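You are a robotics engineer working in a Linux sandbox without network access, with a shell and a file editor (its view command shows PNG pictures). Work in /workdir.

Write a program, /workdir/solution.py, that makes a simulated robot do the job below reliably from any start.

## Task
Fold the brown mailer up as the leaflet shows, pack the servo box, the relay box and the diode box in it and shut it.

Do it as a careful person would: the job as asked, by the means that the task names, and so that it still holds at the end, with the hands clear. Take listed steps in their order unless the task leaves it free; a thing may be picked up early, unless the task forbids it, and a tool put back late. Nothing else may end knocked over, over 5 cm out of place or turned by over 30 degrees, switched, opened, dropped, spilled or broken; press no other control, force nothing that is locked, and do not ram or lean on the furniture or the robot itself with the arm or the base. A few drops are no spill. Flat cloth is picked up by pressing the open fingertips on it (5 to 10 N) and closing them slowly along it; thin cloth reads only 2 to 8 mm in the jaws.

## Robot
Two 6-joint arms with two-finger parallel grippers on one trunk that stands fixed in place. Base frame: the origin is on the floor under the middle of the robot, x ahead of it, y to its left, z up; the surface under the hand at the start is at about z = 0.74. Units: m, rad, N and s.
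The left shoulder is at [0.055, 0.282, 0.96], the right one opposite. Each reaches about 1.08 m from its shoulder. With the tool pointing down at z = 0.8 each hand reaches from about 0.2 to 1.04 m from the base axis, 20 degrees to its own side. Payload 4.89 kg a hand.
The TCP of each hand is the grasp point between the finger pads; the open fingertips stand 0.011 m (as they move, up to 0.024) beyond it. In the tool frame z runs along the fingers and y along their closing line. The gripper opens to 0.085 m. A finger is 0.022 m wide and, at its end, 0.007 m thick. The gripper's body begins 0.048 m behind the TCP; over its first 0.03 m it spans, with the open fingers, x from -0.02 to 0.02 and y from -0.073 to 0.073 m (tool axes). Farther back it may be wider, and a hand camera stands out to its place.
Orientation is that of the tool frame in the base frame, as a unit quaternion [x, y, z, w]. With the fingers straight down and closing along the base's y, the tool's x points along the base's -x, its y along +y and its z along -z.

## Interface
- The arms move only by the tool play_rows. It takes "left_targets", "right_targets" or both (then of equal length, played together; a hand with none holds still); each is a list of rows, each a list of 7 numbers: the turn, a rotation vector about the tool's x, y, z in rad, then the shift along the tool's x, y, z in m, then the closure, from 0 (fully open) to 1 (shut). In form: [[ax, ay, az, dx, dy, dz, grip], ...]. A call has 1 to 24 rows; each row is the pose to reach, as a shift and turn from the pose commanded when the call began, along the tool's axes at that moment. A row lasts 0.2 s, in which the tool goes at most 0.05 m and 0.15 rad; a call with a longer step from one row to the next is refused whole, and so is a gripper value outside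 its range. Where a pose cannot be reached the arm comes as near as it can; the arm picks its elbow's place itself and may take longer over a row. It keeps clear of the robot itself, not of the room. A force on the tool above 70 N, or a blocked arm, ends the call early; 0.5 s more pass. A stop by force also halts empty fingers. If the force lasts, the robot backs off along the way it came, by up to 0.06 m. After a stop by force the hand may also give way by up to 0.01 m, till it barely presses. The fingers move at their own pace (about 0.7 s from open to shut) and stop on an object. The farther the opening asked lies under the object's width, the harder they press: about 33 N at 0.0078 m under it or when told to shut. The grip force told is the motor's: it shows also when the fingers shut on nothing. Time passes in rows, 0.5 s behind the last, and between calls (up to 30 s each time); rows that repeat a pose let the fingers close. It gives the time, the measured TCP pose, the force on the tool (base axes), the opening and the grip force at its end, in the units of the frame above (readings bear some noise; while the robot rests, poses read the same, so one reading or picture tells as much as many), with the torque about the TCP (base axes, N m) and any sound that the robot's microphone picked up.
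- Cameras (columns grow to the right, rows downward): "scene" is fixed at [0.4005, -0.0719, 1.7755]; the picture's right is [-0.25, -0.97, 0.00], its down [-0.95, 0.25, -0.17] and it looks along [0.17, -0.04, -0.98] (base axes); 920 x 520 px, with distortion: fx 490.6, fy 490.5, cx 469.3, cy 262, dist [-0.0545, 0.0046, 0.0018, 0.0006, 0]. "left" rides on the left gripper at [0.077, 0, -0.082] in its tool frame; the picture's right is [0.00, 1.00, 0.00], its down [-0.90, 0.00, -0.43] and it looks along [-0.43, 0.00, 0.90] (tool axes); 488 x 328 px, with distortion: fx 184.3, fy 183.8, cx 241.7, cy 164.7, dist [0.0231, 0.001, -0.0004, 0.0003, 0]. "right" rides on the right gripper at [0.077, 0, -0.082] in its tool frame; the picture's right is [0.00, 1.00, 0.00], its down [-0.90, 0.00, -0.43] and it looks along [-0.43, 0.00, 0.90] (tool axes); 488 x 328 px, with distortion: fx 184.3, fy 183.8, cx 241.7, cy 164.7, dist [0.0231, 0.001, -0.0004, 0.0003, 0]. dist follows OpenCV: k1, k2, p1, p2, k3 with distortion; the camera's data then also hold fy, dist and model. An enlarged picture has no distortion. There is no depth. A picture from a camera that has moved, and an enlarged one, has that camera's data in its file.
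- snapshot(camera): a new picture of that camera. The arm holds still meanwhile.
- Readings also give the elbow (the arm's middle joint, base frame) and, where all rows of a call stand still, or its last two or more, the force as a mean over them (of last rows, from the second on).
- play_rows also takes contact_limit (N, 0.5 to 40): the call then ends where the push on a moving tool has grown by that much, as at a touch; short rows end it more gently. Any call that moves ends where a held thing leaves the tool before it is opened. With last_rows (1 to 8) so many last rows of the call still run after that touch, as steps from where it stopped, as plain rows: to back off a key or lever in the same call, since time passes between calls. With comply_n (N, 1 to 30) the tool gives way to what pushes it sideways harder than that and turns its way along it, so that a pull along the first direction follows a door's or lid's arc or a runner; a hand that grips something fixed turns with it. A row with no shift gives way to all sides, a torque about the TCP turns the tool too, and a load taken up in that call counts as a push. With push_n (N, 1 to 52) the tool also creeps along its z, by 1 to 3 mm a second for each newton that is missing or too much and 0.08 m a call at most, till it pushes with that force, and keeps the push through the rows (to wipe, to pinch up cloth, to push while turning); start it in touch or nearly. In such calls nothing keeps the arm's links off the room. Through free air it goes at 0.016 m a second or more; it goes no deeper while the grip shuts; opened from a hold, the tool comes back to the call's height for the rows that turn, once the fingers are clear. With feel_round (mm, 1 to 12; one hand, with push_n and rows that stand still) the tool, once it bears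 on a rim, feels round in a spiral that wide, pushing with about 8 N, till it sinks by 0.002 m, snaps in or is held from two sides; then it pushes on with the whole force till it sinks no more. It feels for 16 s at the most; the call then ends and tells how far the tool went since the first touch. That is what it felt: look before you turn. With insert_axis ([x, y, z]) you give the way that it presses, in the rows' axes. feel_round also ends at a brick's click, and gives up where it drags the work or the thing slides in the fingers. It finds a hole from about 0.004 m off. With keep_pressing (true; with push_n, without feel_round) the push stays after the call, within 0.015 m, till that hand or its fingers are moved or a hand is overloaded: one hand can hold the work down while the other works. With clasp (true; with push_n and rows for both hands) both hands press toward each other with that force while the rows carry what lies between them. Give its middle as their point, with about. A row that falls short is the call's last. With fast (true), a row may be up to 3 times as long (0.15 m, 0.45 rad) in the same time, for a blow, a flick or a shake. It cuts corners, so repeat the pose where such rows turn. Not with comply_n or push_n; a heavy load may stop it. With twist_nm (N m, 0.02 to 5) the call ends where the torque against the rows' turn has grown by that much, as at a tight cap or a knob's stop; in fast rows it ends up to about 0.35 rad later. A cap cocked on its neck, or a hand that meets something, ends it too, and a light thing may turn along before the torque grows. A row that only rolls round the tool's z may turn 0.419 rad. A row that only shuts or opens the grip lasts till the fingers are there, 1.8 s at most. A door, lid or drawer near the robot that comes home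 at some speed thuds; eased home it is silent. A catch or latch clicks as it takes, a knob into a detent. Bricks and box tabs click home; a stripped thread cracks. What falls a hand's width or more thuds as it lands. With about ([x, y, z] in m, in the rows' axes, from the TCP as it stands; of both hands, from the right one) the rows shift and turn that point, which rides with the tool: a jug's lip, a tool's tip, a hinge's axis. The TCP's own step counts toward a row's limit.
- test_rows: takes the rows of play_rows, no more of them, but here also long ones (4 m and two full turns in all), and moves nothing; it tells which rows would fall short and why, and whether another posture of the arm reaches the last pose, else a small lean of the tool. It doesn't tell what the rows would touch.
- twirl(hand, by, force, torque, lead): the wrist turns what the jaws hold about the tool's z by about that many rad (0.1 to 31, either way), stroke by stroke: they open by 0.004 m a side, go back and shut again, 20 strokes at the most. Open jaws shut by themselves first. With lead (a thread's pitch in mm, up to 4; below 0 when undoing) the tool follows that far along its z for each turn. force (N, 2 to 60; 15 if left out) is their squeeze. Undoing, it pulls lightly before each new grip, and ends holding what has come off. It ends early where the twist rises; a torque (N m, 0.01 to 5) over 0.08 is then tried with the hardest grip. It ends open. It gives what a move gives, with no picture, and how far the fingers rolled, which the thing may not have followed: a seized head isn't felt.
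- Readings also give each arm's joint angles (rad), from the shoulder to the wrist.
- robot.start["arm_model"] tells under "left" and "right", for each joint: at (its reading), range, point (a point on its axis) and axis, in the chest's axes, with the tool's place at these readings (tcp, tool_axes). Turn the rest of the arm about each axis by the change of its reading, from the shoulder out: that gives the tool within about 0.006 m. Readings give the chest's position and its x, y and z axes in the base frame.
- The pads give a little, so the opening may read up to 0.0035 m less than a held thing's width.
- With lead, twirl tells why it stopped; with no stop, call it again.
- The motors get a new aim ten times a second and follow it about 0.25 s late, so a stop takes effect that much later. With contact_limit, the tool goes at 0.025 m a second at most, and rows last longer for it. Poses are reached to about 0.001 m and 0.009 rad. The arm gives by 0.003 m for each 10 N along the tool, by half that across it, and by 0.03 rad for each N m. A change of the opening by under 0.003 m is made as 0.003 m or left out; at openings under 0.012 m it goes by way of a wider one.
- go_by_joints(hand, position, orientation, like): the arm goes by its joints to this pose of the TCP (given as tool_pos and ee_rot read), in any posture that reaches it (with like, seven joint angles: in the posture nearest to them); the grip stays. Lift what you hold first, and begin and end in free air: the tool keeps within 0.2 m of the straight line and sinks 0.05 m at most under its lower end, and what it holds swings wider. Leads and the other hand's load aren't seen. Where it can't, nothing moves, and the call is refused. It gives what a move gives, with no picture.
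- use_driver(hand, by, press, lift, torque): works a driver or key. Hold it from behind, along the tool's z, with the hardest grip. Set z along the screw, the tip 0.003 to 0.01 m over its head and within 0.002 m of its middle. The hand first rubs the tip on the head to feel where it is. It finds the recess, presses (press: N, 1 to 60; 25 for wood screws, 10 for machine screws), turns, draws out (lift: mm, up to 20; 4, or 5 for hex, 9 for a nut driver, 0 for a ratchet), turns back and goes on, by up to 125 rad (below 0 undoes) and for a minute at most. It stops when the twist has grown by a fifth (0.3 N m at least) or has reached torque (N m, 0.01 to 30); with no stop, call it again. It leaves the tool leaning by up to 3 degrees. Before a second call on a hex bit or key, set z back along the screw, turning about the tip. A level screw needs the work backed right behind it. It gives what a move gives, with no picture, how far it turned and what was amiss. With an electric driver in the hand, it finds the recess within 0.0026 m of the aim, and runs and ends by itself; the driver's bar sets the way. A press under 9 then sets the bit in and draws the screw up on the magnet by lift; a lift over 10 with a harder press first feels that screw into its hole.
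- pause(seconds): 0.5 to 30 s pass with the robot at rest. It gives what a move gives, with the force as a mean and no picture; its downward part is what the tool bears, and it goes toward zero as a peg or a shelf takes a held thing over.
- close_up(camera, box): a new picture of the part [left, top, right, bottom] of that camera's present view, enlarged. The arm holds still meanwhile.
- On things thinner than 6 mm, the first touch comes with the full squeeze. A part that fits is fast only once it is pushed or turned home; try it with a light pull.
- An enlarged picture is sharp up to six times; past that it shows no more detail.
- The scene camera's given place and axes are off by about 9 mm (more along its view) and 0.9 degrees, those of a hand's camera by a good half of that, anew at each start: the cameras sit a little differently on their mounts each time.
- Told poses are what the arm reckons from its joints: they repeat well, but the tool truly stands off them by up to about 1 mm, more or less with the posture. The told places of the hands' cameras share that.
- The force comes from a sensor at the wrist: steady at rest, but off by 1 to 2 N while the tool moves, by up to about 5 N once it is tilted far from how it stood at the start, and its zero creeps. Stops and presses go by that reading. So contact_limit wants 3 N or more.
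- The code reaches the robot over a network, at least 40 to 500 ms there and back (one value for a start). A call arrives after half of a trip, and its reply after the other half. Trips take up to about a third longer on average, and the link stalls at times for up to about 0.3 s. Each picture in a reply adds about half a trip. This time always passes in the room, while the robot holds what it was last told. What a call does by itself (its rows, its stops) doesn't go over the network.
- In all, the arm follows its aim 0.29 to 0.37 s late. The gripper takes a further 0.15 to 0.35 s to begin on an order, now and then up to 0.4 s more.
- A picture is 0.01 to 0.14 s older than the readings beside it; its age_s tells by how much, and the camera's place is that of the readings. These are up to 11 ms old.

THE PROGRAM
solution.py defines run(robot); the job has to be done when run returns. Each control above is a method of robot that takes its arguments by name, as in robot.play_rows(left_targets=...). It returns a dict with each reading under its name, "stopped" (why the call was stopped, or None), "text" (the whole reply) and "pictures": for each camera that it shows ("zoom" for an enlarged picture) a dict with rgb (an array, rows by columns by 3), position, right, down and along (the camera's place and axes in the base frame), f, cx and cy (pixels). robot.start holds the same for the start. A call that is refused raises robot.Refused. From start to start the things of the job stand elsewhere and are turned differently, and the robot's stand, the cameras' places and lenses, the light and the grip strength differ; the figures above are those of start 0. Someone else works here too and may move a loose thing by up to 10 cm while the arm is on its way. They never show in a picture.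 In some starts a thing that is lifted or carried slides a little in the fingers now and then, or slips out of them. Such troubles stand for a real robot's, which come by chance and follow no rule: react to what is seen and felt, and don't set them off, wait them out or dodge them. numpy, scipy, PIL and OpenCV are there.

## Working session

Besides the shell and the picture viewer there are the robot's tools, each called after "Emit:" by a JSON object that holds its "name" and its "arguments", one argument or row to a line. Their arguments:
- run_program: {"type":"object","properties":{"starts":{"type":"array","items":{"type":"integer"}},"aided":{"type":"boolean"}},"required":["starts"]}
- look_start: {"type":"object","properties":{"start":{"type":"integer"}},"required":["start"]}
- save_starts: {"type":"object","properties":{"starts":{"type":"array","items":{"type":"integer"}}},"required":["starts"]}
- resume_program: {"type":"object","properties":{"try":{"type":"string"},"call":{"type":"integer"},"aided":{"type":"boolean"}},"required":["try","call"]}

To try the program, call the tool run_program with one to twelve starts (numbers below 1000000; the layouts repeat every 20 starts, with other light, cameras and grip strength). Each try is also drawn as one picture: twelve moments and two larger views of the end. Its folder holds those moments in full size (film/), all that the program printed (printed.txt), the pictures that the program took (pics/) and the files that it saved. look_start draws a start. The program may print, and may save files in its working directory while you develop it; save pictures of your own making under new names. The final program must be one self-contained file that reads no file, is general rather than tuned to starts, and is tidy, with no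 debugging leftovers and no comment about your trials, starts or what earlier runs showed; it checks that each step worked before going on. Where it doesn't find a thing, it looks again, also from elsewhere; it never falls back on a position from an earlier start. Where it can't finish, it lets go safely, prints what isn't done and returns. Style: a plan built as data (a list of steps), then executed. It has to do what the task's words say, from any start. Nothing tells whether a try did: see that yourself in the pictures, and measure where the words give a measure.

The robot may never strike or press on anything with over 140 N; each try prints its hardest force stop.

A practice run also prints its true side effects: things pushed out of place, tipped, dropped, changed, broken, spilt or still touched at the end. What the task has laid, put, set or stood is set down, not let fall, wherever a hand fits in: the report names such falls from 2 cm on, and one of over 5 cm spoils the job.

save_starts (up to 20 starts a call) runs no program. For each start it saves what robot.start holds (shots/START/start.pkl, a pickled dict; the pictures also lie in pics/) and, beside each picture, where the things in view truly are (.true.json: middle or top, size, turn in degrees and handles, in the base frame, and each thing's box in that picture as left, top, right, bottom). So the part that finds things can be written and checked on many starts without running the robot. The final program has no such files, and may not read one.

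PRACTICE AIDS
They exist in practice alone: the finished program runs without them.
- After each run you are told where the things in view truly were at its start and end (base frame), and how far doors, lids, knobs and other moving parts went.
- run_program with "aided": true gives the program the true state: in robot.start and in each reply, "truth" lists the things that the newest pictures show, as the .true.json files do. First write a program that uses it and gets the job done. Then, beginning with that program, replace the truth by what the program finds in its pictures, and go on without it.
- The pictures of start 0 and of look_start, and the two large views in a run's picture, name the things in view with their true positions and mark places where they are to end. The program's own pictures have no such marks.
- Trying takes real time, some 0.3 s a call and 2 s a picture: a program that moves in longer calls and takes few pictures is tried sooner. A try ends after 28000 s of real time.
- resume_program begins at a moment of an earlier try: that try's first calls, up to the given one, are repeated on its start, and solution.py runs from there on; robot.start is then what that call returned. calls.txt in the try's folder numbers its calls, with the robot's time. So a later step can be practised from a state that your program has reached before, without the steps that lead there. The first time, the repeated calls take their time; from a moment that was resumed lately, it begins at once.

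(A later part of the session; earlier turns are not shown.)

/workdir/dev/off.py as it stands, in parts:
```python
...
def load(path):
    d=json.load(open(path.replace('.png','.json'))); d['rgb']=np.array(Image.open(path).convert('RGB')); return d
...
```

```bash
cd /workdir; ls; ls runs; cat dev/lib.py
```

```text
__pycache__
dev
pics
runs
shots
solution.py
start0
v
002_start13
003_start8
004_start3
005_start3
006_start3
007_start3
008_start3
009_start3
010_start3
011_start3
012_start3
013_start2
import numpy as np, cv2, time, pickle
from scipy.spatial.transform import Rotation as Rot
np.set_printoptions(precision=4, suppress=True, linewidth=200)
A=lambda *v: np.array(v,float)
def rz(d): return Rot.from_euler('z',d,degrees=True).as_matrix()
def ry(d): return Rot.from_euler('y',d,degrees=True).as_matrix()
def rx(d): return Rot.from_euler('x',d,degrees=True).as_matrix()
def unit(v):
    v=np.array(v,float); return v/np.linalg.norm(v)
DOWN=np.diag([-1.,1.,-1.])
def frame(z,y=None,x=None):
    z=unit(z)
    if y is not None:
        y=np.array(y,float); y=unit(y-z*(y@z)); x=np.cross(y,z)
    else:
        x=np.array(x,float); x=unit(x-z*(x@z)); y=np.cross(z,x)
    return np.c_[x,y,z]
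HANDS=('left','right')
class Bot:
    def __init__(s,robot):
        s.r=robot; s.cmd={}; s.grip={}; s.last=robot.start; s.n=0; s.truth={}; s.meas={}
        s.take(robot.start)
        for h in HANDS:
            s.cmd[h]=s.meas[h]
            w=robot.start[h+'_gripper_width']; s.grip[h]=float(np.clip(1-w/0.085,0,1))
            if w<0.003: s.grip[h]=1.0
    def take(s,rep):
        for h in HANDS:
            if h+'_tool_pos' in rep:
                s.meas[h]=(np.array(rep[h+'_tool_pos'],float),Rot.from_quat(rep[h+'_ee_rot']).as_matrix()); s.last=rep
        tr=rep.get('truth')
        if tr:
            if isinstance(tr,dict): tr=tr.get('things',tr)
            s.fresh=set()
            for t in tr: s.truth[t['name'].replace('brown mailer ','')]=t; s.fresh.add(t['name'].replace('brown mailer ',''))
        return rep
    def call(s,name,**k):
        s.n+=1
        return s.take(getattr(s.r,name)(**k))
    def rows(s,h,poses):
        p0,R0=s.cmd[h]
        return [[*map(float,Rot.from_matrix(R0.T@R).as_rotvec()),*map(float,R0.T@(p-p0)),float(g)] for p,R,g in poses]
    def dense(s,paths,step,turn):
        n=max(len(v) for v in paths.values()); out={h:[] for h in paths}
        cur={h:(*s.cmd[h],s.grip[h]) for h in paths}
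        for i in range(n):
            nxt={}; m=1
            for h,v in paths.items():
                w=v[min(i,len(v)-1)]
                nxt[h]=(np.array(w[0],float),cur[h][1] if len(w)<2 or w[1] is None else w[1],cur[h][2] if len(w)<3 else w[2])
                m=max(m,np.linalg.norm(nxt[h][0]-cur[h][0])/step,Rot.from_matrix(cur[h][1].T@nxt[h][1]).magnitude()/turn)
            m=int(np.ceil(m-1e-9))
            for h in paths:
                rv=Rot.from_matrix(cur[h][1].T@nxt[h][1]).as_rotvec()
                for k in range(1,m+1):
                    f=k/m
                    out[h].append((cur[h][0]+(nxt[h][0]-cur[h][0])*f,cur[h][1]@Rot.from_rotvec(rv*f).as_matrix(),cur[h][2]+(nxt[h][2]-cur[h][2])*f))
            cur=nxt
        return out
    def go(s,left=None,right=None,step=0.04,turn=0.14,**opt):
        paths={h:v for h,v in (('left',left),('right',right)) if v}
        d=s.dense(paths,step,turn); n=len(next(iter(d.values())))
        for i in range(0,n,24):
            rep=s.call('play_rows',**{h+'_targets':s.rows(h,d[h][i:i+24]) for h in d},**opt)
            for h in d:
                p,R,g=d[h][i:i+24][-1]; s.cmd[h]=(p,R); s.grip[h]=g
            extra=[l for l in rep['text'].split('\n') if not l.startswith(('left_','right_','t:','chest'))]
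            if extra and getattr(s,'verbose',True): print('   note',s.n,extra)
            if rep['stopped'] or 'push_n' in opt or 'comply_n' in opt:
                for h in d: s.cmd[h]=s.meas[h]
            if rep['stopped']:
                print('   STOP',s.n,rep['stopped']); break
        return rep
    def go1(s,h,path,**k): return s.go(**{h:path},**k)
    def joints(s,h,p,R,like=None):
        k={} if like is None else dict(like=list(map(float,like)))
        rep=s.call('go_by_joints',hand=h,position=list(map(float,p)),orientation=list(map(float,Rot.from_matrix(R).as_quat())),**k)
        s.cmd[h]=(np.array(p,float),R); return rep
    def snap(s,c='scene'): return s.call('snapshot',camera=c)['pictures'][c]
    def zoom(s,c,box): return s.call('close_up',camera=c,box=[int(b) for b in box])['pictures']['zoom']
    def F(s,h): return np.array(s.last[h+'_ft_force'])
    def mailer(s):
        m=s.truth['brown mailer']; c=np.array(m['centre'],float); yaw=m['yaw']
        return A(c[0],c[1],0.74),rz(yaw)
    def angles(s):
        return ' '.join(f"{''.join(w[0] for w in n.split()).upper() if n!='lid' else 'LID'}={t['now']:.0f}" for n,t in sorted(s.truth.items()) if 'now' in t and n in s.fresh)
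def project(pic,P):
    P=np.atleast_2d(P)-np.array(pic['position'])
    z=P@np.array(pic['along']); x=P@np.array(pic['right'])/z; y=P@np.array(pic['down'])/z
    if 'dist' in pic:
        k1,k2,p1,p2,k3=pic['dist']; r2=x*x+y*y; d=1+k1*r2+k2*r2**2+k3*r2**3
        x,y=x*d+2*p1*x*y+p2*(r2+2*x*x),y*d+p1*(r2+2*y*y)+2*p2*x*y
    return np.c_[x*pic['f']+pic['cx'],y*pic.get('fy',pic['f'])+pic['cy']]
class Arm:
    def __init__(s,start,h):
        m=start['arm_model'][h]; s.q0=np.array(m['at']); s.rng=np.array(m['range']); s.P=np.array(m['point'])+A(*start['chest position']); s.W=np.array(m['axis'],float)
        s.tcp=np.array(m['tcp'])+A(*start['chest position']); s.R=np.array(m['tool_axes']).T
        u,_,v=np.linalg.svd(s.R); s.R=u@v; s.idx=[0,1,3,4,5,6]
    def fk(s,q):
        R=np.eye(3); t=np.zeros(3); pts=[]; axs=[]
        for i in s.idx:
            w=s.W[i]/np.linalg.norm(s.W[i]); pts.append(R@s.P[i]+t); axs.append(R@w)
            Ri=cv2.Rodrigues(w*(q[i]-s.q0[i]))[0]; t=t+R@(s.P[i]-Ri@s.P[i]); R=R@Ri
        return R@s.tcp+t,R@s.R,np.array(pts),np.array(axs)
    def ik(s,p,R,q=None):
        q=np.array(s.q0 if q is None else q,float)
        for _ in range(60):
            p1,R1,pts,axs=s.fk(q); e=np.r_[p-p1,0.3*cv2.Rodrigues(R@R1.T)[0].ravel()]
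            if np.linalg.norm(e)<2e-4: return q,True
            J=np.r_[np.cross(axs,p1-pts).T,0.3*axs.T]; dq=J.T@np.linalg.solve(J@J.T+1e-4*np.eye(6),e)
            q[s.idx]+=dq*min(1,0.3/np.abs(dq).max()); q=np.clip(q,s.rng[:,0],s.rng[:,1])
        return q,False
def tipz(w):
    # how far the fingertips stand beyond the TCP at this opening
    return 0.024-0.0572+np.sqrt(0.0572**2-np.clip(w/2-0.0062,-1,1)**2)+0.0003
def tool(lx=0,ly=0,cam=(0,-1)):
    return frame(-A(np.tan(np.radians(lx)),np.tan(np.radians(ly)),1),x=(*cam,0))
X,Y,Z=np.eye(3)
def hand_points(w):
    t=tipz(w/1000)*1000; h=w/2; pts=[]
    def box(x0,x1,y0,y1,z0,z1,st=8):
        g=np.meshgrid(*[np.linspace(a,b,max(2,int(abs(b-a)/st)+1)) for a,b in ((x0,x1),(y0,y1),(z0,z1))]); pts.append(np.stack(g,-1).reshape(-1,3))
    for s in (1,-1):
        box(-11,11,s*h,s*(h+6),t-37,t); box(-7,7,s*(h+6),s*(h+13),t-45,t-6); box(-14,14,s*h,s*(h+31),t-58,t-44)
        for f in np.linspace(0,1,6):
            y=(h+31)*(1-f)+f*(64+w*.1); z=(t-51)*(1-f)+f*(-66-w*.26); box(-16,16,s*(y-12),s*y,z-5,z+5)
    box(-20,20,-43,43,-110,-52); box(-56,-31,-17,17,-140,-82); box(62,100,-17,17,-115,-80)
    for z in range(-290,-100,12):
        a=np.linspace(0,2*np.pi,24); r=40 if z>-170 else 48; pts.append(np.c_[r*np.cos(a),r*np.sin(a),np.full(24,z)])
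    return np.vstack(pts)/1000
def clearance(pl,pr):
    from scipy.spatial import cKDTree
    P=[p+hand_points(85*(1-g))@R.T for p,R,g in (pl,pr)]
    return cKDTree(P[0]).query(P[1])[0].min()
class Job:
    def __init__(s,robot):
        s.b=Bot(robot); s.b.verbose=False
        if 'brown mailer' not in s.b.truth: s.b.snap('scene')
        s.sync()
    def sync(s): s.c,s.M=s.b.mailer()
    def look(s,tag='',cams=('scene',)):
        for c in cams:
            s.b.snap(c); m=s.b.truth['brown mailer']; print('LOOK',tag,s.b.n,s.b.last['t'],c,s.b.angles(),m['centre'],m['yaw'],m['tilt'])
        s.sync()
    def at(s,P,R,w=0,off=(0,0)):
        # pose that puts the middle of the fingertips (shifted by off along tool x,y; mm) on P
        Rw=s.M@R
        return (s.c+s.M@np.array(P,float)/1000-Rw@A(off[0]/1000,off[1]/1000,tipz(w/1000)),Rw,1-w/85)
    def tip(s,h):
        p,R=s.b.meas[h]; return s.M.T@(p+R[:,2]*tipz(s.b.last[h+'_gripper_width'])-s.c)*1000
    def F(s,h): return s.M.T@s.b.F(h)
    def rep(s,tag,h): print('  ',tag,s.b.n,s.b.last['t'],'tip',s.tip(h).round(1),'F',s.F(h).round(1),'other',s.F('left' if h=='right' else 'right').round(1),'w',s.b.last[h+'_gripper_width'])
    def go(s,h,path,**k):
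        o='left' if h=='right' else 'right'; b=s.b
        d=b.dense({h:path},.03,.2)[h]; cl=min(clearance(q,(*b.cmd[o],b.grip[o])) for q in d)
        if cl<.015: print('   TIGHT',b.n+1,round(cl,4))
        return b.go1(h,path,**k)
    def hold(s,h,P,R,w=0,force=25,up=60):
        P=np.array(P,float); lift=11*abs(R[2,0])+(6+w/2)*abs(R[2,1])
        s.go(h,[s.at(P+Z*up,R,w),s.at(P+Z*(lift+4),R,w)])
        s.go(h,[s.b.cmd[h]]*5,push_n=force,keep_pressing=True,insert_axis=list(map(float,s.b.cmd[h][1].T@-Z))); s.rep('hold',h)
    def up(s,h,d=.08):
        s.b.cmd[h]=s.b.meas[h]; s.go(h,[(s.b.cmd[h][0]+Z*d,)])
    def away(s,h):
        sg=1 if h=='left' else -1
        p=s.b.cmd[h][0]; s.go(h,[(A(p[0],p[1],max(p[2],.93)),),(A(.42,sg*.3,1.0),DOWN)])
def reach(R,n): return 7*abs(n@R[:,0])+4*np.hypot(n@R[:,0],n@R[:,2])-4*abs(n@R[:,2])+6*abs(n@R[:,1])
def around(piv,out,up,phi):
    a=np.radians(phi); d=out*np.cos(a)+up*np.sin(a); n=out*np.sin(a)-up*np.cos(a)
    return d,n
```

```bash
cd /workdir; cat dev/e4.py; cat dev/off.py; cat dev/mk.sh; cat dev/mont.py
```

```text
def slide(j,goal,yaw):
    b=j.b; R=tool(cam=(0,-1)); P=A(0,40,3)
    j.go('right',[j.at(P+Z*80,R,85),j.at(P+Z*4,R,85)])
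    j.go('right',[b.cmd['right']]*4,push_n=8); j.rep('press','right')
    j.c,j.M=A(*goal,.74),rz(yaw); p,Rw,g=j.at(P,R,85); p[2]=b.cmd['right'][0][2]
    j.go('right',[(p,Rw,g)],push_n=8,step=.012,turn=.06); j.rep('slid','right'); print(b.last['right_ft_torque'])
    j.up('right'); j.away('right'); j.look('slid')
def edge_lift(j,h,piv,out,length,top,R,pre=2.5,step=.005):
    half=6 if abs(out@R[:,1])>.7 else 11
    def pose(phi,rad):
        d,n=around(piv,out,Z,phi); return j.at(piv+d*rad+n*1.0+out*half,R)
    p0=pose(0,length+7)
    j.go(h,[(p0[0]+Z*.06,p0[1],1),(p0[0]+Z*.004,p0[1],1),p0,p0]); j.rep('down',h)
    j.go(h,[pose(0,length-pre)]*2,step=.004); j.rep('edge',h)
    j.go(h,[pose(p,length-pre) for p in np.linspace(0,top/2,5)[1:]],step=step); j.rep('half',h)
    j.go(h,[pose(p,length-pre) for p in np.linspace(top/2,top,5)[1:]],step=step); j.rep('top',h)
    return pose(top,length+14)
def sweep(j,piv,out,up,phi,rad,R):
    d,n=around(piv,out,up,phi); return j.at(piv+d*rad+n*(1.4+reach(R,n)),R)
def run(robot):
    j=Job(robot); b=j.b
    j.away('left')
    slide(j,(.45,0),-90)
    j.hold('left',(10,28,3),tool(-35,15,cam=(0,1)))
    piv=A(22,-54,1.4)
    off=edge_lift(j,'right',piv,-Y,57.3,65,tool(cam=(1,0)))
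    j.go('right',[off]); j.look('lifted',['left'])
    piv=A(45,-54,1.4); T=lambda p: tool(0,-np.interp(p,[50,100,150],[55,35,15]),cam=(1,0))
    S=lambda p,r=44: sweep(j,piv,-Y,Z,p,r,T(p))
    j.go('right',[S(50,85),S(18,75),S(20,50)]); j.rep('under','right')
    j.go('right',[S(p) for p in range(30,141,10)],step=.01); j.rep(140,'right'); j.look('140',['left'])
    for p in (155,165,172):
        j.go('right',[S(p)]*2,step=.004); j.rep(p,'right'); j.look(p,['right'])
    j.go('right',[S(150),S(120),S(90),S(60),S(60,90)]); j.up('left'); j.look('FW',['left'])
import json,sys
exec(open('/workdir/dev/lib.py').read())
from PIL import Image
def load(path):
    d=json.load(open(path.replace('.png','.json'))); d['rgb']=np.array(Image.open(path).convert('RGB')); return d
def rect(pic,c,M,x0,x1,y0,y1,res,z=0.003):
    xs=np.arange(x0,x1,res); ys=np.arange(y1,y0,-res)
    X,Y=np.meshgrid(xs,ys); P=c+np.c_[X.ravel(),Y.ravel(),np.full(X.size,z)]@M.T
    uv=project(pic,P).astype(np.float32)
    return cv2.remap(pic['rgb'],uv[:,0].reshape(X.shape),uv[:,1].reshape(X.shape),cv2.INTER_CUBIC)
def grid(im,x0,x1,y0,y1,res,st=0.01):
    im=im.copy()
    for x in np.arange(np.ceil(x0/st)*st,x1,st):
        u=int(round((x-x0)/res)); 
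        if u<im.shape[1]: im[::3,u]=(0,255,255) if round(x/st)%5==0 else (0,90,200)
        if round(x/st)%2==0: cv2.putText(im,f'{x*1000:.0f}',(u+2,12),0,.4,(255,255,255))
    for y in np.arange(np.ceil(y0/st)*st,y1,st):
        v=int(round((y1-y)/res))
        if v<im.shape[0]: im[v,::3]=(0,255,255) if round(y/st)%5==0 else (0,90,200)
        if round(y/st)%2==0: cv2.putText(im,f'{y*1000:.0f}',(2,v-2),0,.4,(255,255,255))
    return im
def truth(s):
    th={}
    for c in ['scene','left','right']:
        for t in json.load(open(f'/workdir/shots/{s}/pics/000_{c}.true.json'))['things']: th[t['name']]=t
    return th
#!/bin/bash
cd /workdir; cat dev/lib.py "$@" > solution.py; python3 -m py_compile solution.py
import sys,glob
from PIL import Image, ImageDraw
# usage: mont.py out cols scale files...
out,cols,sc=sys.argv[1],int(sys.argv[2]),float(sys.argv[3])
fs=sys.argv[4:]
ims=[Image.open(f).convert('RGB') for f in fs]
w=int(max(i.size[0] for i in ims)*sc); h=int(max(i.size[1] for i in ims)*sc)
W=Image.new('RGB',(w*cols,h*((len(ims)+cols-1)//cols)))
for k,(f,i) in enumerate(zip(fs,ims)):
    s=min(w/i.size[0],h/i.size[1]); i=i.resize((int(i.size[0]*s),int(i.size[1]*s)),Image.LANCZOS)
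    ImageDraw.Draw(i).text((4,4),f.split('/')[-1],fill=(255,255,0))
    W.paste(i,((k%cols)*w,(k//cols)*h))
W.save(out)
```

View /workdir/start0/pics/000_scene.png

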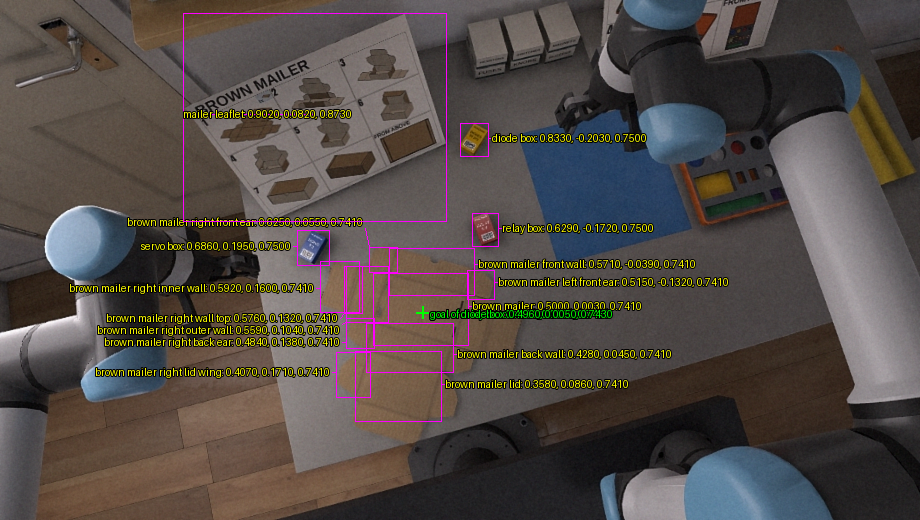

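```bash
cd /workdir; ls v runs/013_start2 runs/013_start2/film runs/013_start2/pics; cat runs/013_start2/printed.txt; cat runs/009_start3/printed.txt; ls dev
```

```text
runs/013_start2:
calls.txt
film
film.png
pics
printed.txt
solution.py

runs/013_start2/film:
00_0s.png
01_5s.png
02_13s.png
03_13s.png
04_13s.png
05_19s.png
06_25s.png
07_31s.png
08_38s.png
09_38s.png
10_44s.png
11_48s.png

runs/013_start2/pics:
000_left.json
000_left.png
000_right.json
000_right.png
000_scene.json
000_scene.png
009_scene.json
009_scene.png
020_left.json
020_left.png
024_left.json
024_left.png
026_right.json
026_right.png
028_right.json
028_right.png
031_right.json
031_right.png
034_left.json
034_left.png

v:
a.png
b.png
leaf.png
m0.png
m12.png
m16.png
m4.png
m8.png
mall.png
   press 3 6.9 tip [-0.3 39.7  2.2] F [-1.1 -1.9  8.2] other [0.4 0.  0.1] w 0.0857
   slid 4 9.1 tip [ 0.4 41.6  2.2] F [1.1 2.2 8.6] other [0.1 0.3 0.4] w 0.0857
[-0.22, -0.08, 0.18]
LOOK slid 7 13.2 scene FW=0 LBE=0 LFE=0 LIW=-0 LOW=0 LWT=-0 RBE=0 RFE=0 RIW=0 ROW=-0 RWT=0 [0.471, -0.03, 0.742] -77.0 0
   hold 9 20.9 tip [ 9.9 27.9  4.8] F [-1.5 -6.1 23.5] other [-0.9  1.   0.4] w 0.0
   down 10 25.1 tip [  21.4 -125.5   -0.4] F [-0.9 -0.3  8.2] other [-1.1 -5.5 23.5] w 0.0
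   edge 11 26.7 tip [  21.2 -118.2   -0.4] F [-0.6 -7.4 10.3] other [-1.5 -6.1 25.9] w 0.0
   half 12 29.1 tip [  21.9 -108.6   26.8] F [-0.1 -0.4  0.6] other [-1.4 -6.1 26. ] w 0.0
   top 13 31.4 tip [ 21.7 -86.1  47.3] F [-1.2 -0.3  0. ] other [-1.6 -5.8 25.9] w 0.0
LOOK lifted 15 32.4 left BW=0 FW=-0 LBE=0 LFE=0 LOW=0 LWT=-0 LID=-0 RBE=0 RFE=0 ROW=0 RWT=0 [0.471, -0.03, 0.741] -77.0 0
   under 16 35.0 tip [  45.1 -119.1   49.3] F [-0.2  0.3  2.4] other [-1.1 -5.7 25.7] w 0.0
   140 17 38.2 tip [ 45.1 -38.4  69.8] F [-0.5 -0.1  1. ] other [-1.1 -5.7 25.9] w 0.0
LOOK 140 18 38.2 left BW=0 FW=-0 LBE=0 LFE=0 LOW=0 LWT=-0 LID=-0 RBE=0 RFE=0 ROW=0 RWT=0 [0.471, -0.03, 0.741] -77.0 0
   155 19 40.2 tip [ 44.6 -30.9  59.8] F [-0.9 -0.1  1.7] other [-0.9 -5.3 26.1] w 0.0
LOOK 155 20 40.2 right BW=0 FW=-0 LBE=0 LFE=0 LOW=0 LWT=-0 LID=-0 RBE=0 RFE=0 ROW=0 RWT=0 [0.471, -0.03, 0.741] -77.0 0
   165 21 42.1 tip [ 45.  -26.9  51.4] F [-1.   0.1  0.7] other [-1.3 -5.3 25.7] w 0.0
LOOK 165 22 42.1 right BW=0 FW=-0 LBE=0 LFE=0 LOW=0 LWT=-0 LID=-0 RBE=0 RFE=0 ROW=0 RWT=0 [0.471, -0.03, 0.741] -77.0 0
   172 23 43.7 tip [ 44.8 -26.2  47. ] F [-0.7  0.2  0.9] other [-1.4 -5.1 25.6] w 0.0
LOOK 172 24 43.7 right BW=0 FW=-0 LBE=0 LOW=0 LWT=-0 LID=-0 RBE=0 RFE=0 RIW=-0 ROW=0 RWT=0 [0.471, -0.03, 0.741] -77.0 0
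LOOK FW 27 47.7 left BW=0 FW=-0 LBE=0 LFE=0 LOW=0 LWT=-0 LID=-0 RBE=0 RFE=0 ROW=0 RWT=0 [0.471, -0.03, 0.742] -77.0 0
L [ 0.0006 -0.      0.0037] [-8.7  5.1 25.3]
rest 5.6 [-0.418  -0.5828  0.1   ] [-0.6831  0.2311  0.4   ] [-2.6745 -9.7235 25.3   ]
push 7.2 [-0.2789 -1.988  -0.2   ] [-0.6137 -3.8914 -0.6   ] [-2.4055 -8.4091 24.7   ]
5 8.7 [-0.241  -1.6531 -0.6974] [-1.4711 -3.3965 -2.1   ] [-2.0589 -7.3845 24.3   ]
12 10.1 [-0.01   -2.0834 -0.557 ] [-0.3429 -4.1295 -2.    ] [-1.8985 -6.8239 24.8   ]
20 11.5 [-0.0188 -2.3678 -0.8714] [ 0.3559 -6.7375 -1.6   ] [-1.4364 -5.4577 24.9   ]
30 13.2 [ 0.1398 -4.4645 -1.134 ] [ -0.1682 -10.1908  -0.3   ] [-1.5279 -4.3434 25.    ]
40 14.8 [ 0.1185 -3.0721 -0.2873] [ 0.3975 -9.211   0.2   ] [-1.3694 -2.2304 23.1   ]
BW=2 FW=31 LBE=0 LFE=-0 LOW=1 LID=-0 RBE=0 RFE=0 RLW=0 ROW=1 RWT=-0
e1.py
e2.py
e3.py
e4.py
lib.py
mk.sh
mont.py
off.py
```

View /workdir/v/leaf.png

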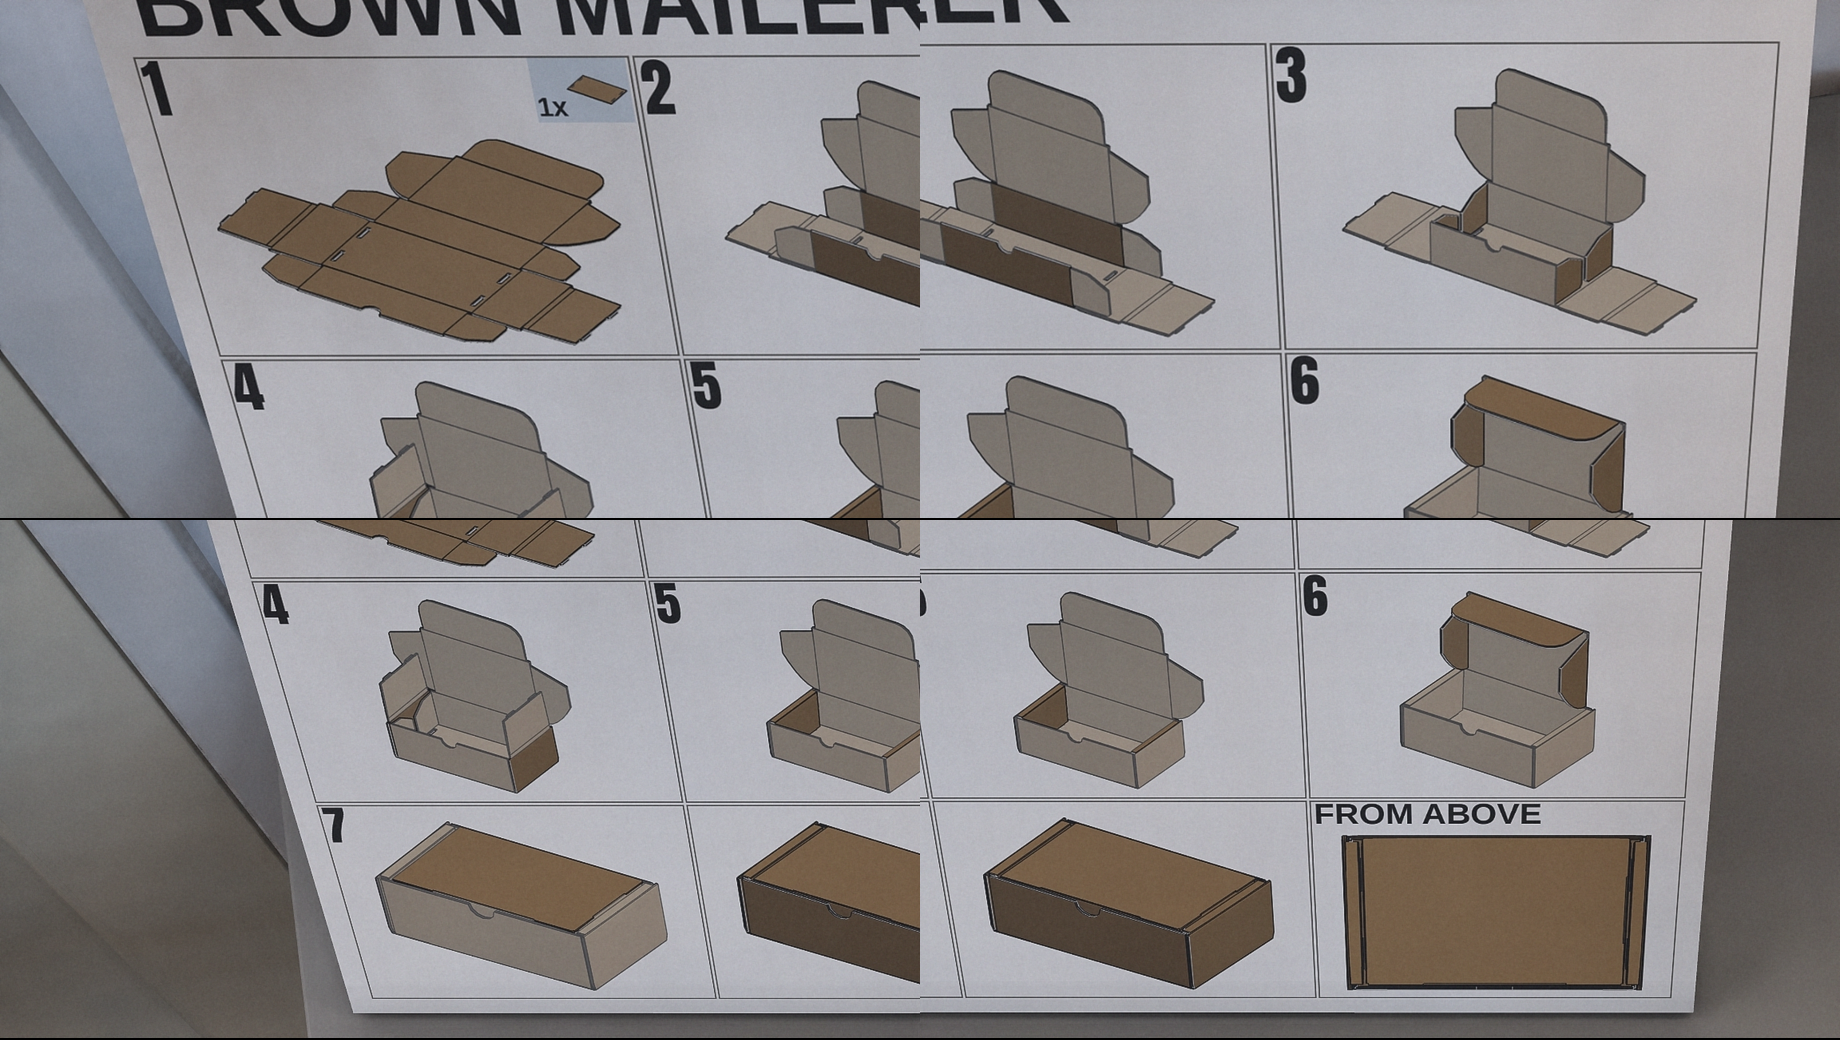

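```bash
cd /workdir; cat dev/e2.py; echo ------; cat dev/e3.py; echo -----; cat runs/009_start3/solution.py | tail -40; python3 -c "
import json
d=json.load(open('shots/2/pics/000_scene.true.json'))
for t in d['things']: print(t)
print({k:v for k,v in d.items() if k!='things'})"
```

```text
def run(robot):
    b=Bot(robot); c,M=A(.524,-.024,.74),rz(-105); b.verbose=False
    W=lambda x,y,z: c+M@A(x,y,z)/1000
    TIP=0.024
    g=1; X=25
    def pose(phi,rad,tilt,off=-1.3):
        RR=M@rx(tilt)@rz(180)@DOWN
        ydir=RR[:,1]*np.sign(RR[:,1]@M[:,1])
        lead=RR[:,2]*TIP+ydir*0.006*np.clip((180-phi-tilt)/10,-1,1)
        a=np.radians(phi)
        return (W(X,-54-rad*np.cos(a)+off*np.sin(a),1.3+rad*np.sin(a)+off*np.cos(a))-lead,RR,g)
    rep=lambda tag: print(tag,b.last['t'],(M.T@(b.meas['right'][0]-b.cmd['right'][0]))*1000,M.T@b.F('right'),M.T@b.F('left'))
    def show(tag): b.snap('left'); print(tag,b.last['t'],b.truth['front wall']['now'],b.angles(),b.truth['brown mailer']['centre'])
    T=lambda p: np.interp(p,[60,100,150],[50,35,20])
    b.go(right=[pose(p,46,T(p)) for p in range(50,131,10)]); rep(130)
    for top in (145,160,170,180):
        b.go(right=[pose(top,46,T(top))]*2,step=.005); rep(top); show(top)
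    b.go(right=[pose(p,46,T(p)) for p in range(170,59,-10)]); rep('back'); show('back')
    b.go(right=[pose(p,46,T(p)) for p in range(60,171,10)]+[pose(190,46,20)]*10); rep('again'); show('again')
    b.go(right=[pose(p,46,T(p)) for p in range(170,59,-10)]); rep('back'); show('back')
------
def run(robot):
    b=Bot(robot); b.verbose=False
    # the left camera looks level at the right hand
    pR=A(.5,-.1,1.0)
    for name,RR in (('side',DOWN@rz(90)),('front',DOWN)):
        d=A(0,-1,0)
        RL=frame(d,x=(0,0,1))@ry(25.5)
        cam=pR+A(0,.33,.04); pL=cam-RL@A(.077,0,-.082)
        b.go(left=[(pL,RL,0)],right=[(pR,RR,0)])
        for g in ((0,.5,1) if name=='side' else (1,)):
            b.go(right=[(pR,RR,g)]); b.go(right=[(pR,RR,g)]*3); print(name,g,b.last['right_gripper_width'],b.meas['right'],b.meas['left'])
            pic=b.snap('left'); u,v=project(pic,pR+A(0,0,.03))[0]
            b.zoom('left',[u-66,v-44,u+66,v+44])
            if g==1:
                u,v=project(pic,pR+A(0,0,0))[0]
                b.zoom('left',[u-40,v-27,u+40,v+27])
-----
        u,_,v=np.linalg.svd(s.R); s.R=u@v; s.idx=[0,1,3,4,5,6]
    def fk(s,q):
        R=np.eye(3); t=np.zeros(3); pts=[]; axs=[]
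        for i in s.idx:
            w=s.W[i]/np.linalg.norm(s.W[i]); pts.append(R@s.P[i]+t); axs.append(R@w)
            Ri=cv2.Rodrigues(w*(q[i]-s.q0[i]))[0]; t=t+R@(s.P[i]-Ri@s.P[i]); R=R@Ri
        return R@s.tcp+t,R@s.R,np.array(pts),np.array(axs)
    def ik(s,p,R,q=None):
        q=np.array(s.q0 if q is None else q,float)
        for _ in range(60):
            p1,R1,pts,axs=s.fk(q); e=np.r_[p-p1,0.3*cv2.Rodrigues(R@R1.T)[0].ravel()]
            if np.linalg.norm(e)<2e-4: return q,True
            J=np.r_[np.cross(axs,p1-pts).T,0.3*axs.T]; dq=J.T@np.linalg.solve(J@J.T+1e-4*np.eye(6),e)
            q[s.idx]+=dq*min(1,0.3/np.abs(dq).max()); q=np.clip(q,s.rng[:,0],s.rng[:,1])
        return q,False
def tipz(w):
    # how far the fingertips stand beyond the TCP at this opening
    return 0.024-0.0572+np.sqrt(0.0572**2-np.clip(w/2-0.0062,-1,1)**2)+0.0003
def run(robot):
    b=Bot(robot); c,M=b.mailer(); b.verbose=False
    W=lambda x,y,z: c+M@A(x,y,z)/1000
    TIP=0.024
    RL=M@rx(-20)@ry(-35)@rz(90)@DOWN
    tip=W(22,35,3); pL=tip-RL[:,2]*TIP
    g=1; X=25
    def pose(phi,rad,tilt,off=-1.0):
        RR=M@rx(tilt)@rz(180)@DOWN
        ydir=RR[:,1]*np.sign(RR[:,1]@M[:,1])
        lead=RR[:,2]*TIP+ydir*0.006
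        a=np.radians(phi)
        return (W(X,-54-rad*np.cos(a)-off*-np.sin(a)*-1,1.3+rad*np.sin(a)+off*np.cos(a))-lead,RR,g)
    p0=pose(0,64,0)
    b.go(left=[(pL+A(0,0,.1),RL,1),(pL+A(0,0,.008),RL,1)],right=[(p0[0]+A(0,0,.08),p0[1],g),(p0[0]+A(0,0,.005),p0[1],g),p0])
    r=b.go(left=[b.cmd['left']]*6,push_n=25,keep_pressing=True,insert_axis=list(map(float,RL.T@A(0,0,-1)))); print('L',b.meas['left'][0]-pL,b.F('left')); 
    rep=lambda tag: print(tag,b.last['t'],(M.T@(b.meas['right'][0]-b.cmd['right'][0]))*1000,M.T@b.F('right'),M.T@b.F('left'))
    rep('rest')
    b.go(right=[pose(0,55,0)]*2,step=.004); rep('push')
    for phi in (5,12,20,30,40):
        b.go(right=[pose(phi,55,0)]*2,step=.004); rep(phi)
    b.snap('left'); print(b.angles())
{'name': 'brown mailer', 'centre': [0.519, -0.056, 0.741], 'size': [0.176, 0.108, 0.003], 'yaw': -68.0, 'tilt': 0, 'foot_top_z': [0.74, 0.743], 'box': [430, 279, 539, 371]}
{'name': 'servo box', 'centre': [0.644, 0.207, 0.75], 'size': [0.036, 0.062, 0.021], 'yaw': 37.0, 'tilt': 0, 'foot_top_z': [0.74, 0.761], 'box': [421, 173, 455, 197]}
{'name': 'brown mailer inside', 'top': [0.523, -0.054, 0.743], 'size': [0.132, 0.081], 'yaw': -68.0}
{'name': 'relay box', 'centre': [0.381, -0.24, 0.75], 'size': [0.036, 0.062, 0.021], 'yaw': -66.0, 'tilt': 0, 'foot_top_z': [0.74, 0.761], 'box': [486, 430, 518, 472]}
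{'name': 'diode box', 'centre': [0.72, -0.198, 0.75], 'size': [0.036, 0.062, 0.021], 'yaw': 166.0, 'tilt': 0, 'foot_top_z': [0.74, 0.761], 'box': [596, 285, 632, 323]}
{'name': 'brown mailer left inner wall', 'centre': [0.451, 0.113, 0.741], 'handles': [[0.443, 0.132, 0.741]], 'moves': 'turns', 'axis': [0.93, 0.37, 0.0], 'pivot': [0.462, 0.086, 0.741], 'now': 0.0, 'shut_open': [90.0, 0.0], 'box': [375, 258, 423, 316]}
{'name': 'brown mailer left back ear', 'centre': [0.554, 0.075, 0.741], 'handles': [[0.543, 0.091, 0.741]], 'moves': 'turns', 'axis': [0.93, 0.37, 0.0], 'pivot': [0.565, 0.054, 0.741], 'now': 0.0, 'shut_open': [90.0, 0.0], 'box': [435, 250, 468, 278]}
{'name': 'brown mailer left wall top', 'centre': [0.463, 0.083, 0.741], 'moves': 'turns', 'axis': [0.93, 0.37, 0.0], 'pivot': [0.464, 0.08, 0.741], 'now': 0.0, 'shut_open': [90.0, 0.0], 'box': [401, 268, 426, 317]}
{'name': 'brown mailer left lid wing', 'centre': [0.635, 0.097, 0.741], 'handles': [[0.638, 0.119, 0.741]], 'moves': 'turns', 'axis': [0.93, 0.37, 0.0], 'pivot': [0.641, 0.076, 0.741], 'now': 0.0, 'shut_open': [90.0, 0.0], 'box': [459, 209, 492, 254]}
{'name': 'brown mailer left outer wall', 'centre': [0.475, 0.053, 0.741], 'moves': 'turns', 'axis': [0.93, 0.37, 0.0], 'pivot': [0.486, 0.026, 0.741], 'now': -0.0, 'shut_open': [90.0, 0.0], 'box': [403, 267, 455, 331]}
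{'name': 'brown mailer left front ear', 'centre': [0.403, 0.014, 0.741], 'handles': [[0.399, 0.033, 0.741]], 'moves': 'turns', 'axis': [0.93, 0.37, 0.0], 'pivot': [0.409, -0.009, 0.741], 'now': -0.0, 'shut_open': [90.0, 0.0], 'box': [399, 323, 431, 359]}
{'name': 'brown mailer right inner wall', 'centre': [0.587, -0.224, 0.741], 'handles': [[0.595, -0.244, 0.741]], 'moves': 'turns', 'axis': [-0.93, -0.37, 0.0], 'pivot': [0.576, -0.198, 0.741], 'now': 0.0, 'shut_open': [90.0, 0.0], 'box': [550, 333, 598, 394]}
{'name': 'brown mailer back wall', 'centre': [0.596, -0.025, 0.741], 'moves': 'turns', 'axis': [0.37, -0.93, 0.0], 'pivot': [0.569, -0.036, 0.741], 'now': -0.0, 'shut_open': [90.0, 0.0], 'box': [456, 253, 550, 317]}
{'name': 'brown mailer lid', 'centre': [0.671, 0.006, 0.741], 'moves': 'turns', 'axis': [0.37, -0.93, 0.0], 'pivot': [0.623, -0.014, 0.741], 'now': -0.0, 'shut_open': [90.0, 0.0], 'box': [472, 208, 566, 287]}
{'name': 'brown mailer right wall top', 'centre': [0.575, -0.195, 0.741], 'moves': 'turns', 'axis': [-0.93, -0.37, 0.0], 'pivot': [0.574, -0.192, 0.741], 'now': 0.0, 'shut_open': [90.0, 0.0], 'box': [546, 331, 570, 383]}
{'name': 'brown mailer tuck flap', 'centre': [0.743, 0.035, 0.741], 'handles': [[0.76, 0.041, 0.741]], 'moves': 'turns', 'axis': [0.37, -0.93, 0.0], 'pivot': [0.72, 0.025, 0.741], 'now': -0.0, 'shut_open': [90.0, 0.0], 'box': [496, 190, 570, 238]}
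{'time_s': 0.0}
```

```bash
cd /workdir; cut -c1-260 runs/013_start2/calls.txt
```

```text
1 1.7 s play_rows
2 5.3 s play_rows
3 6.9 s play_rows
4 9.1 s play_rows
5 10.2 s play_rows
6 13.2 s play_rows
7 13.4 s snapshot
8 19.2 s play_rows
9 20.9 s play_rows
10 25.1 s play_rows
11 26.7 s play_rows
12 29.1 s play_rows
13 31.4 s play_rows
14 32.4 s play_rows
15 32.6 s snapshot
16 35.0 s play_rows
17 38.2 s play_rows
18 38.4 s snapshot
19 40.2 s play_rows
20 40.4 s snapshot
21 42.1 s play_rows
22 42.2 s snapshot
23 43.7 s play_rows
24 43.8 s snapshot
25 46.5 s play_rows
26 47.7 s play_rows
27 47.8 s snapshot
```

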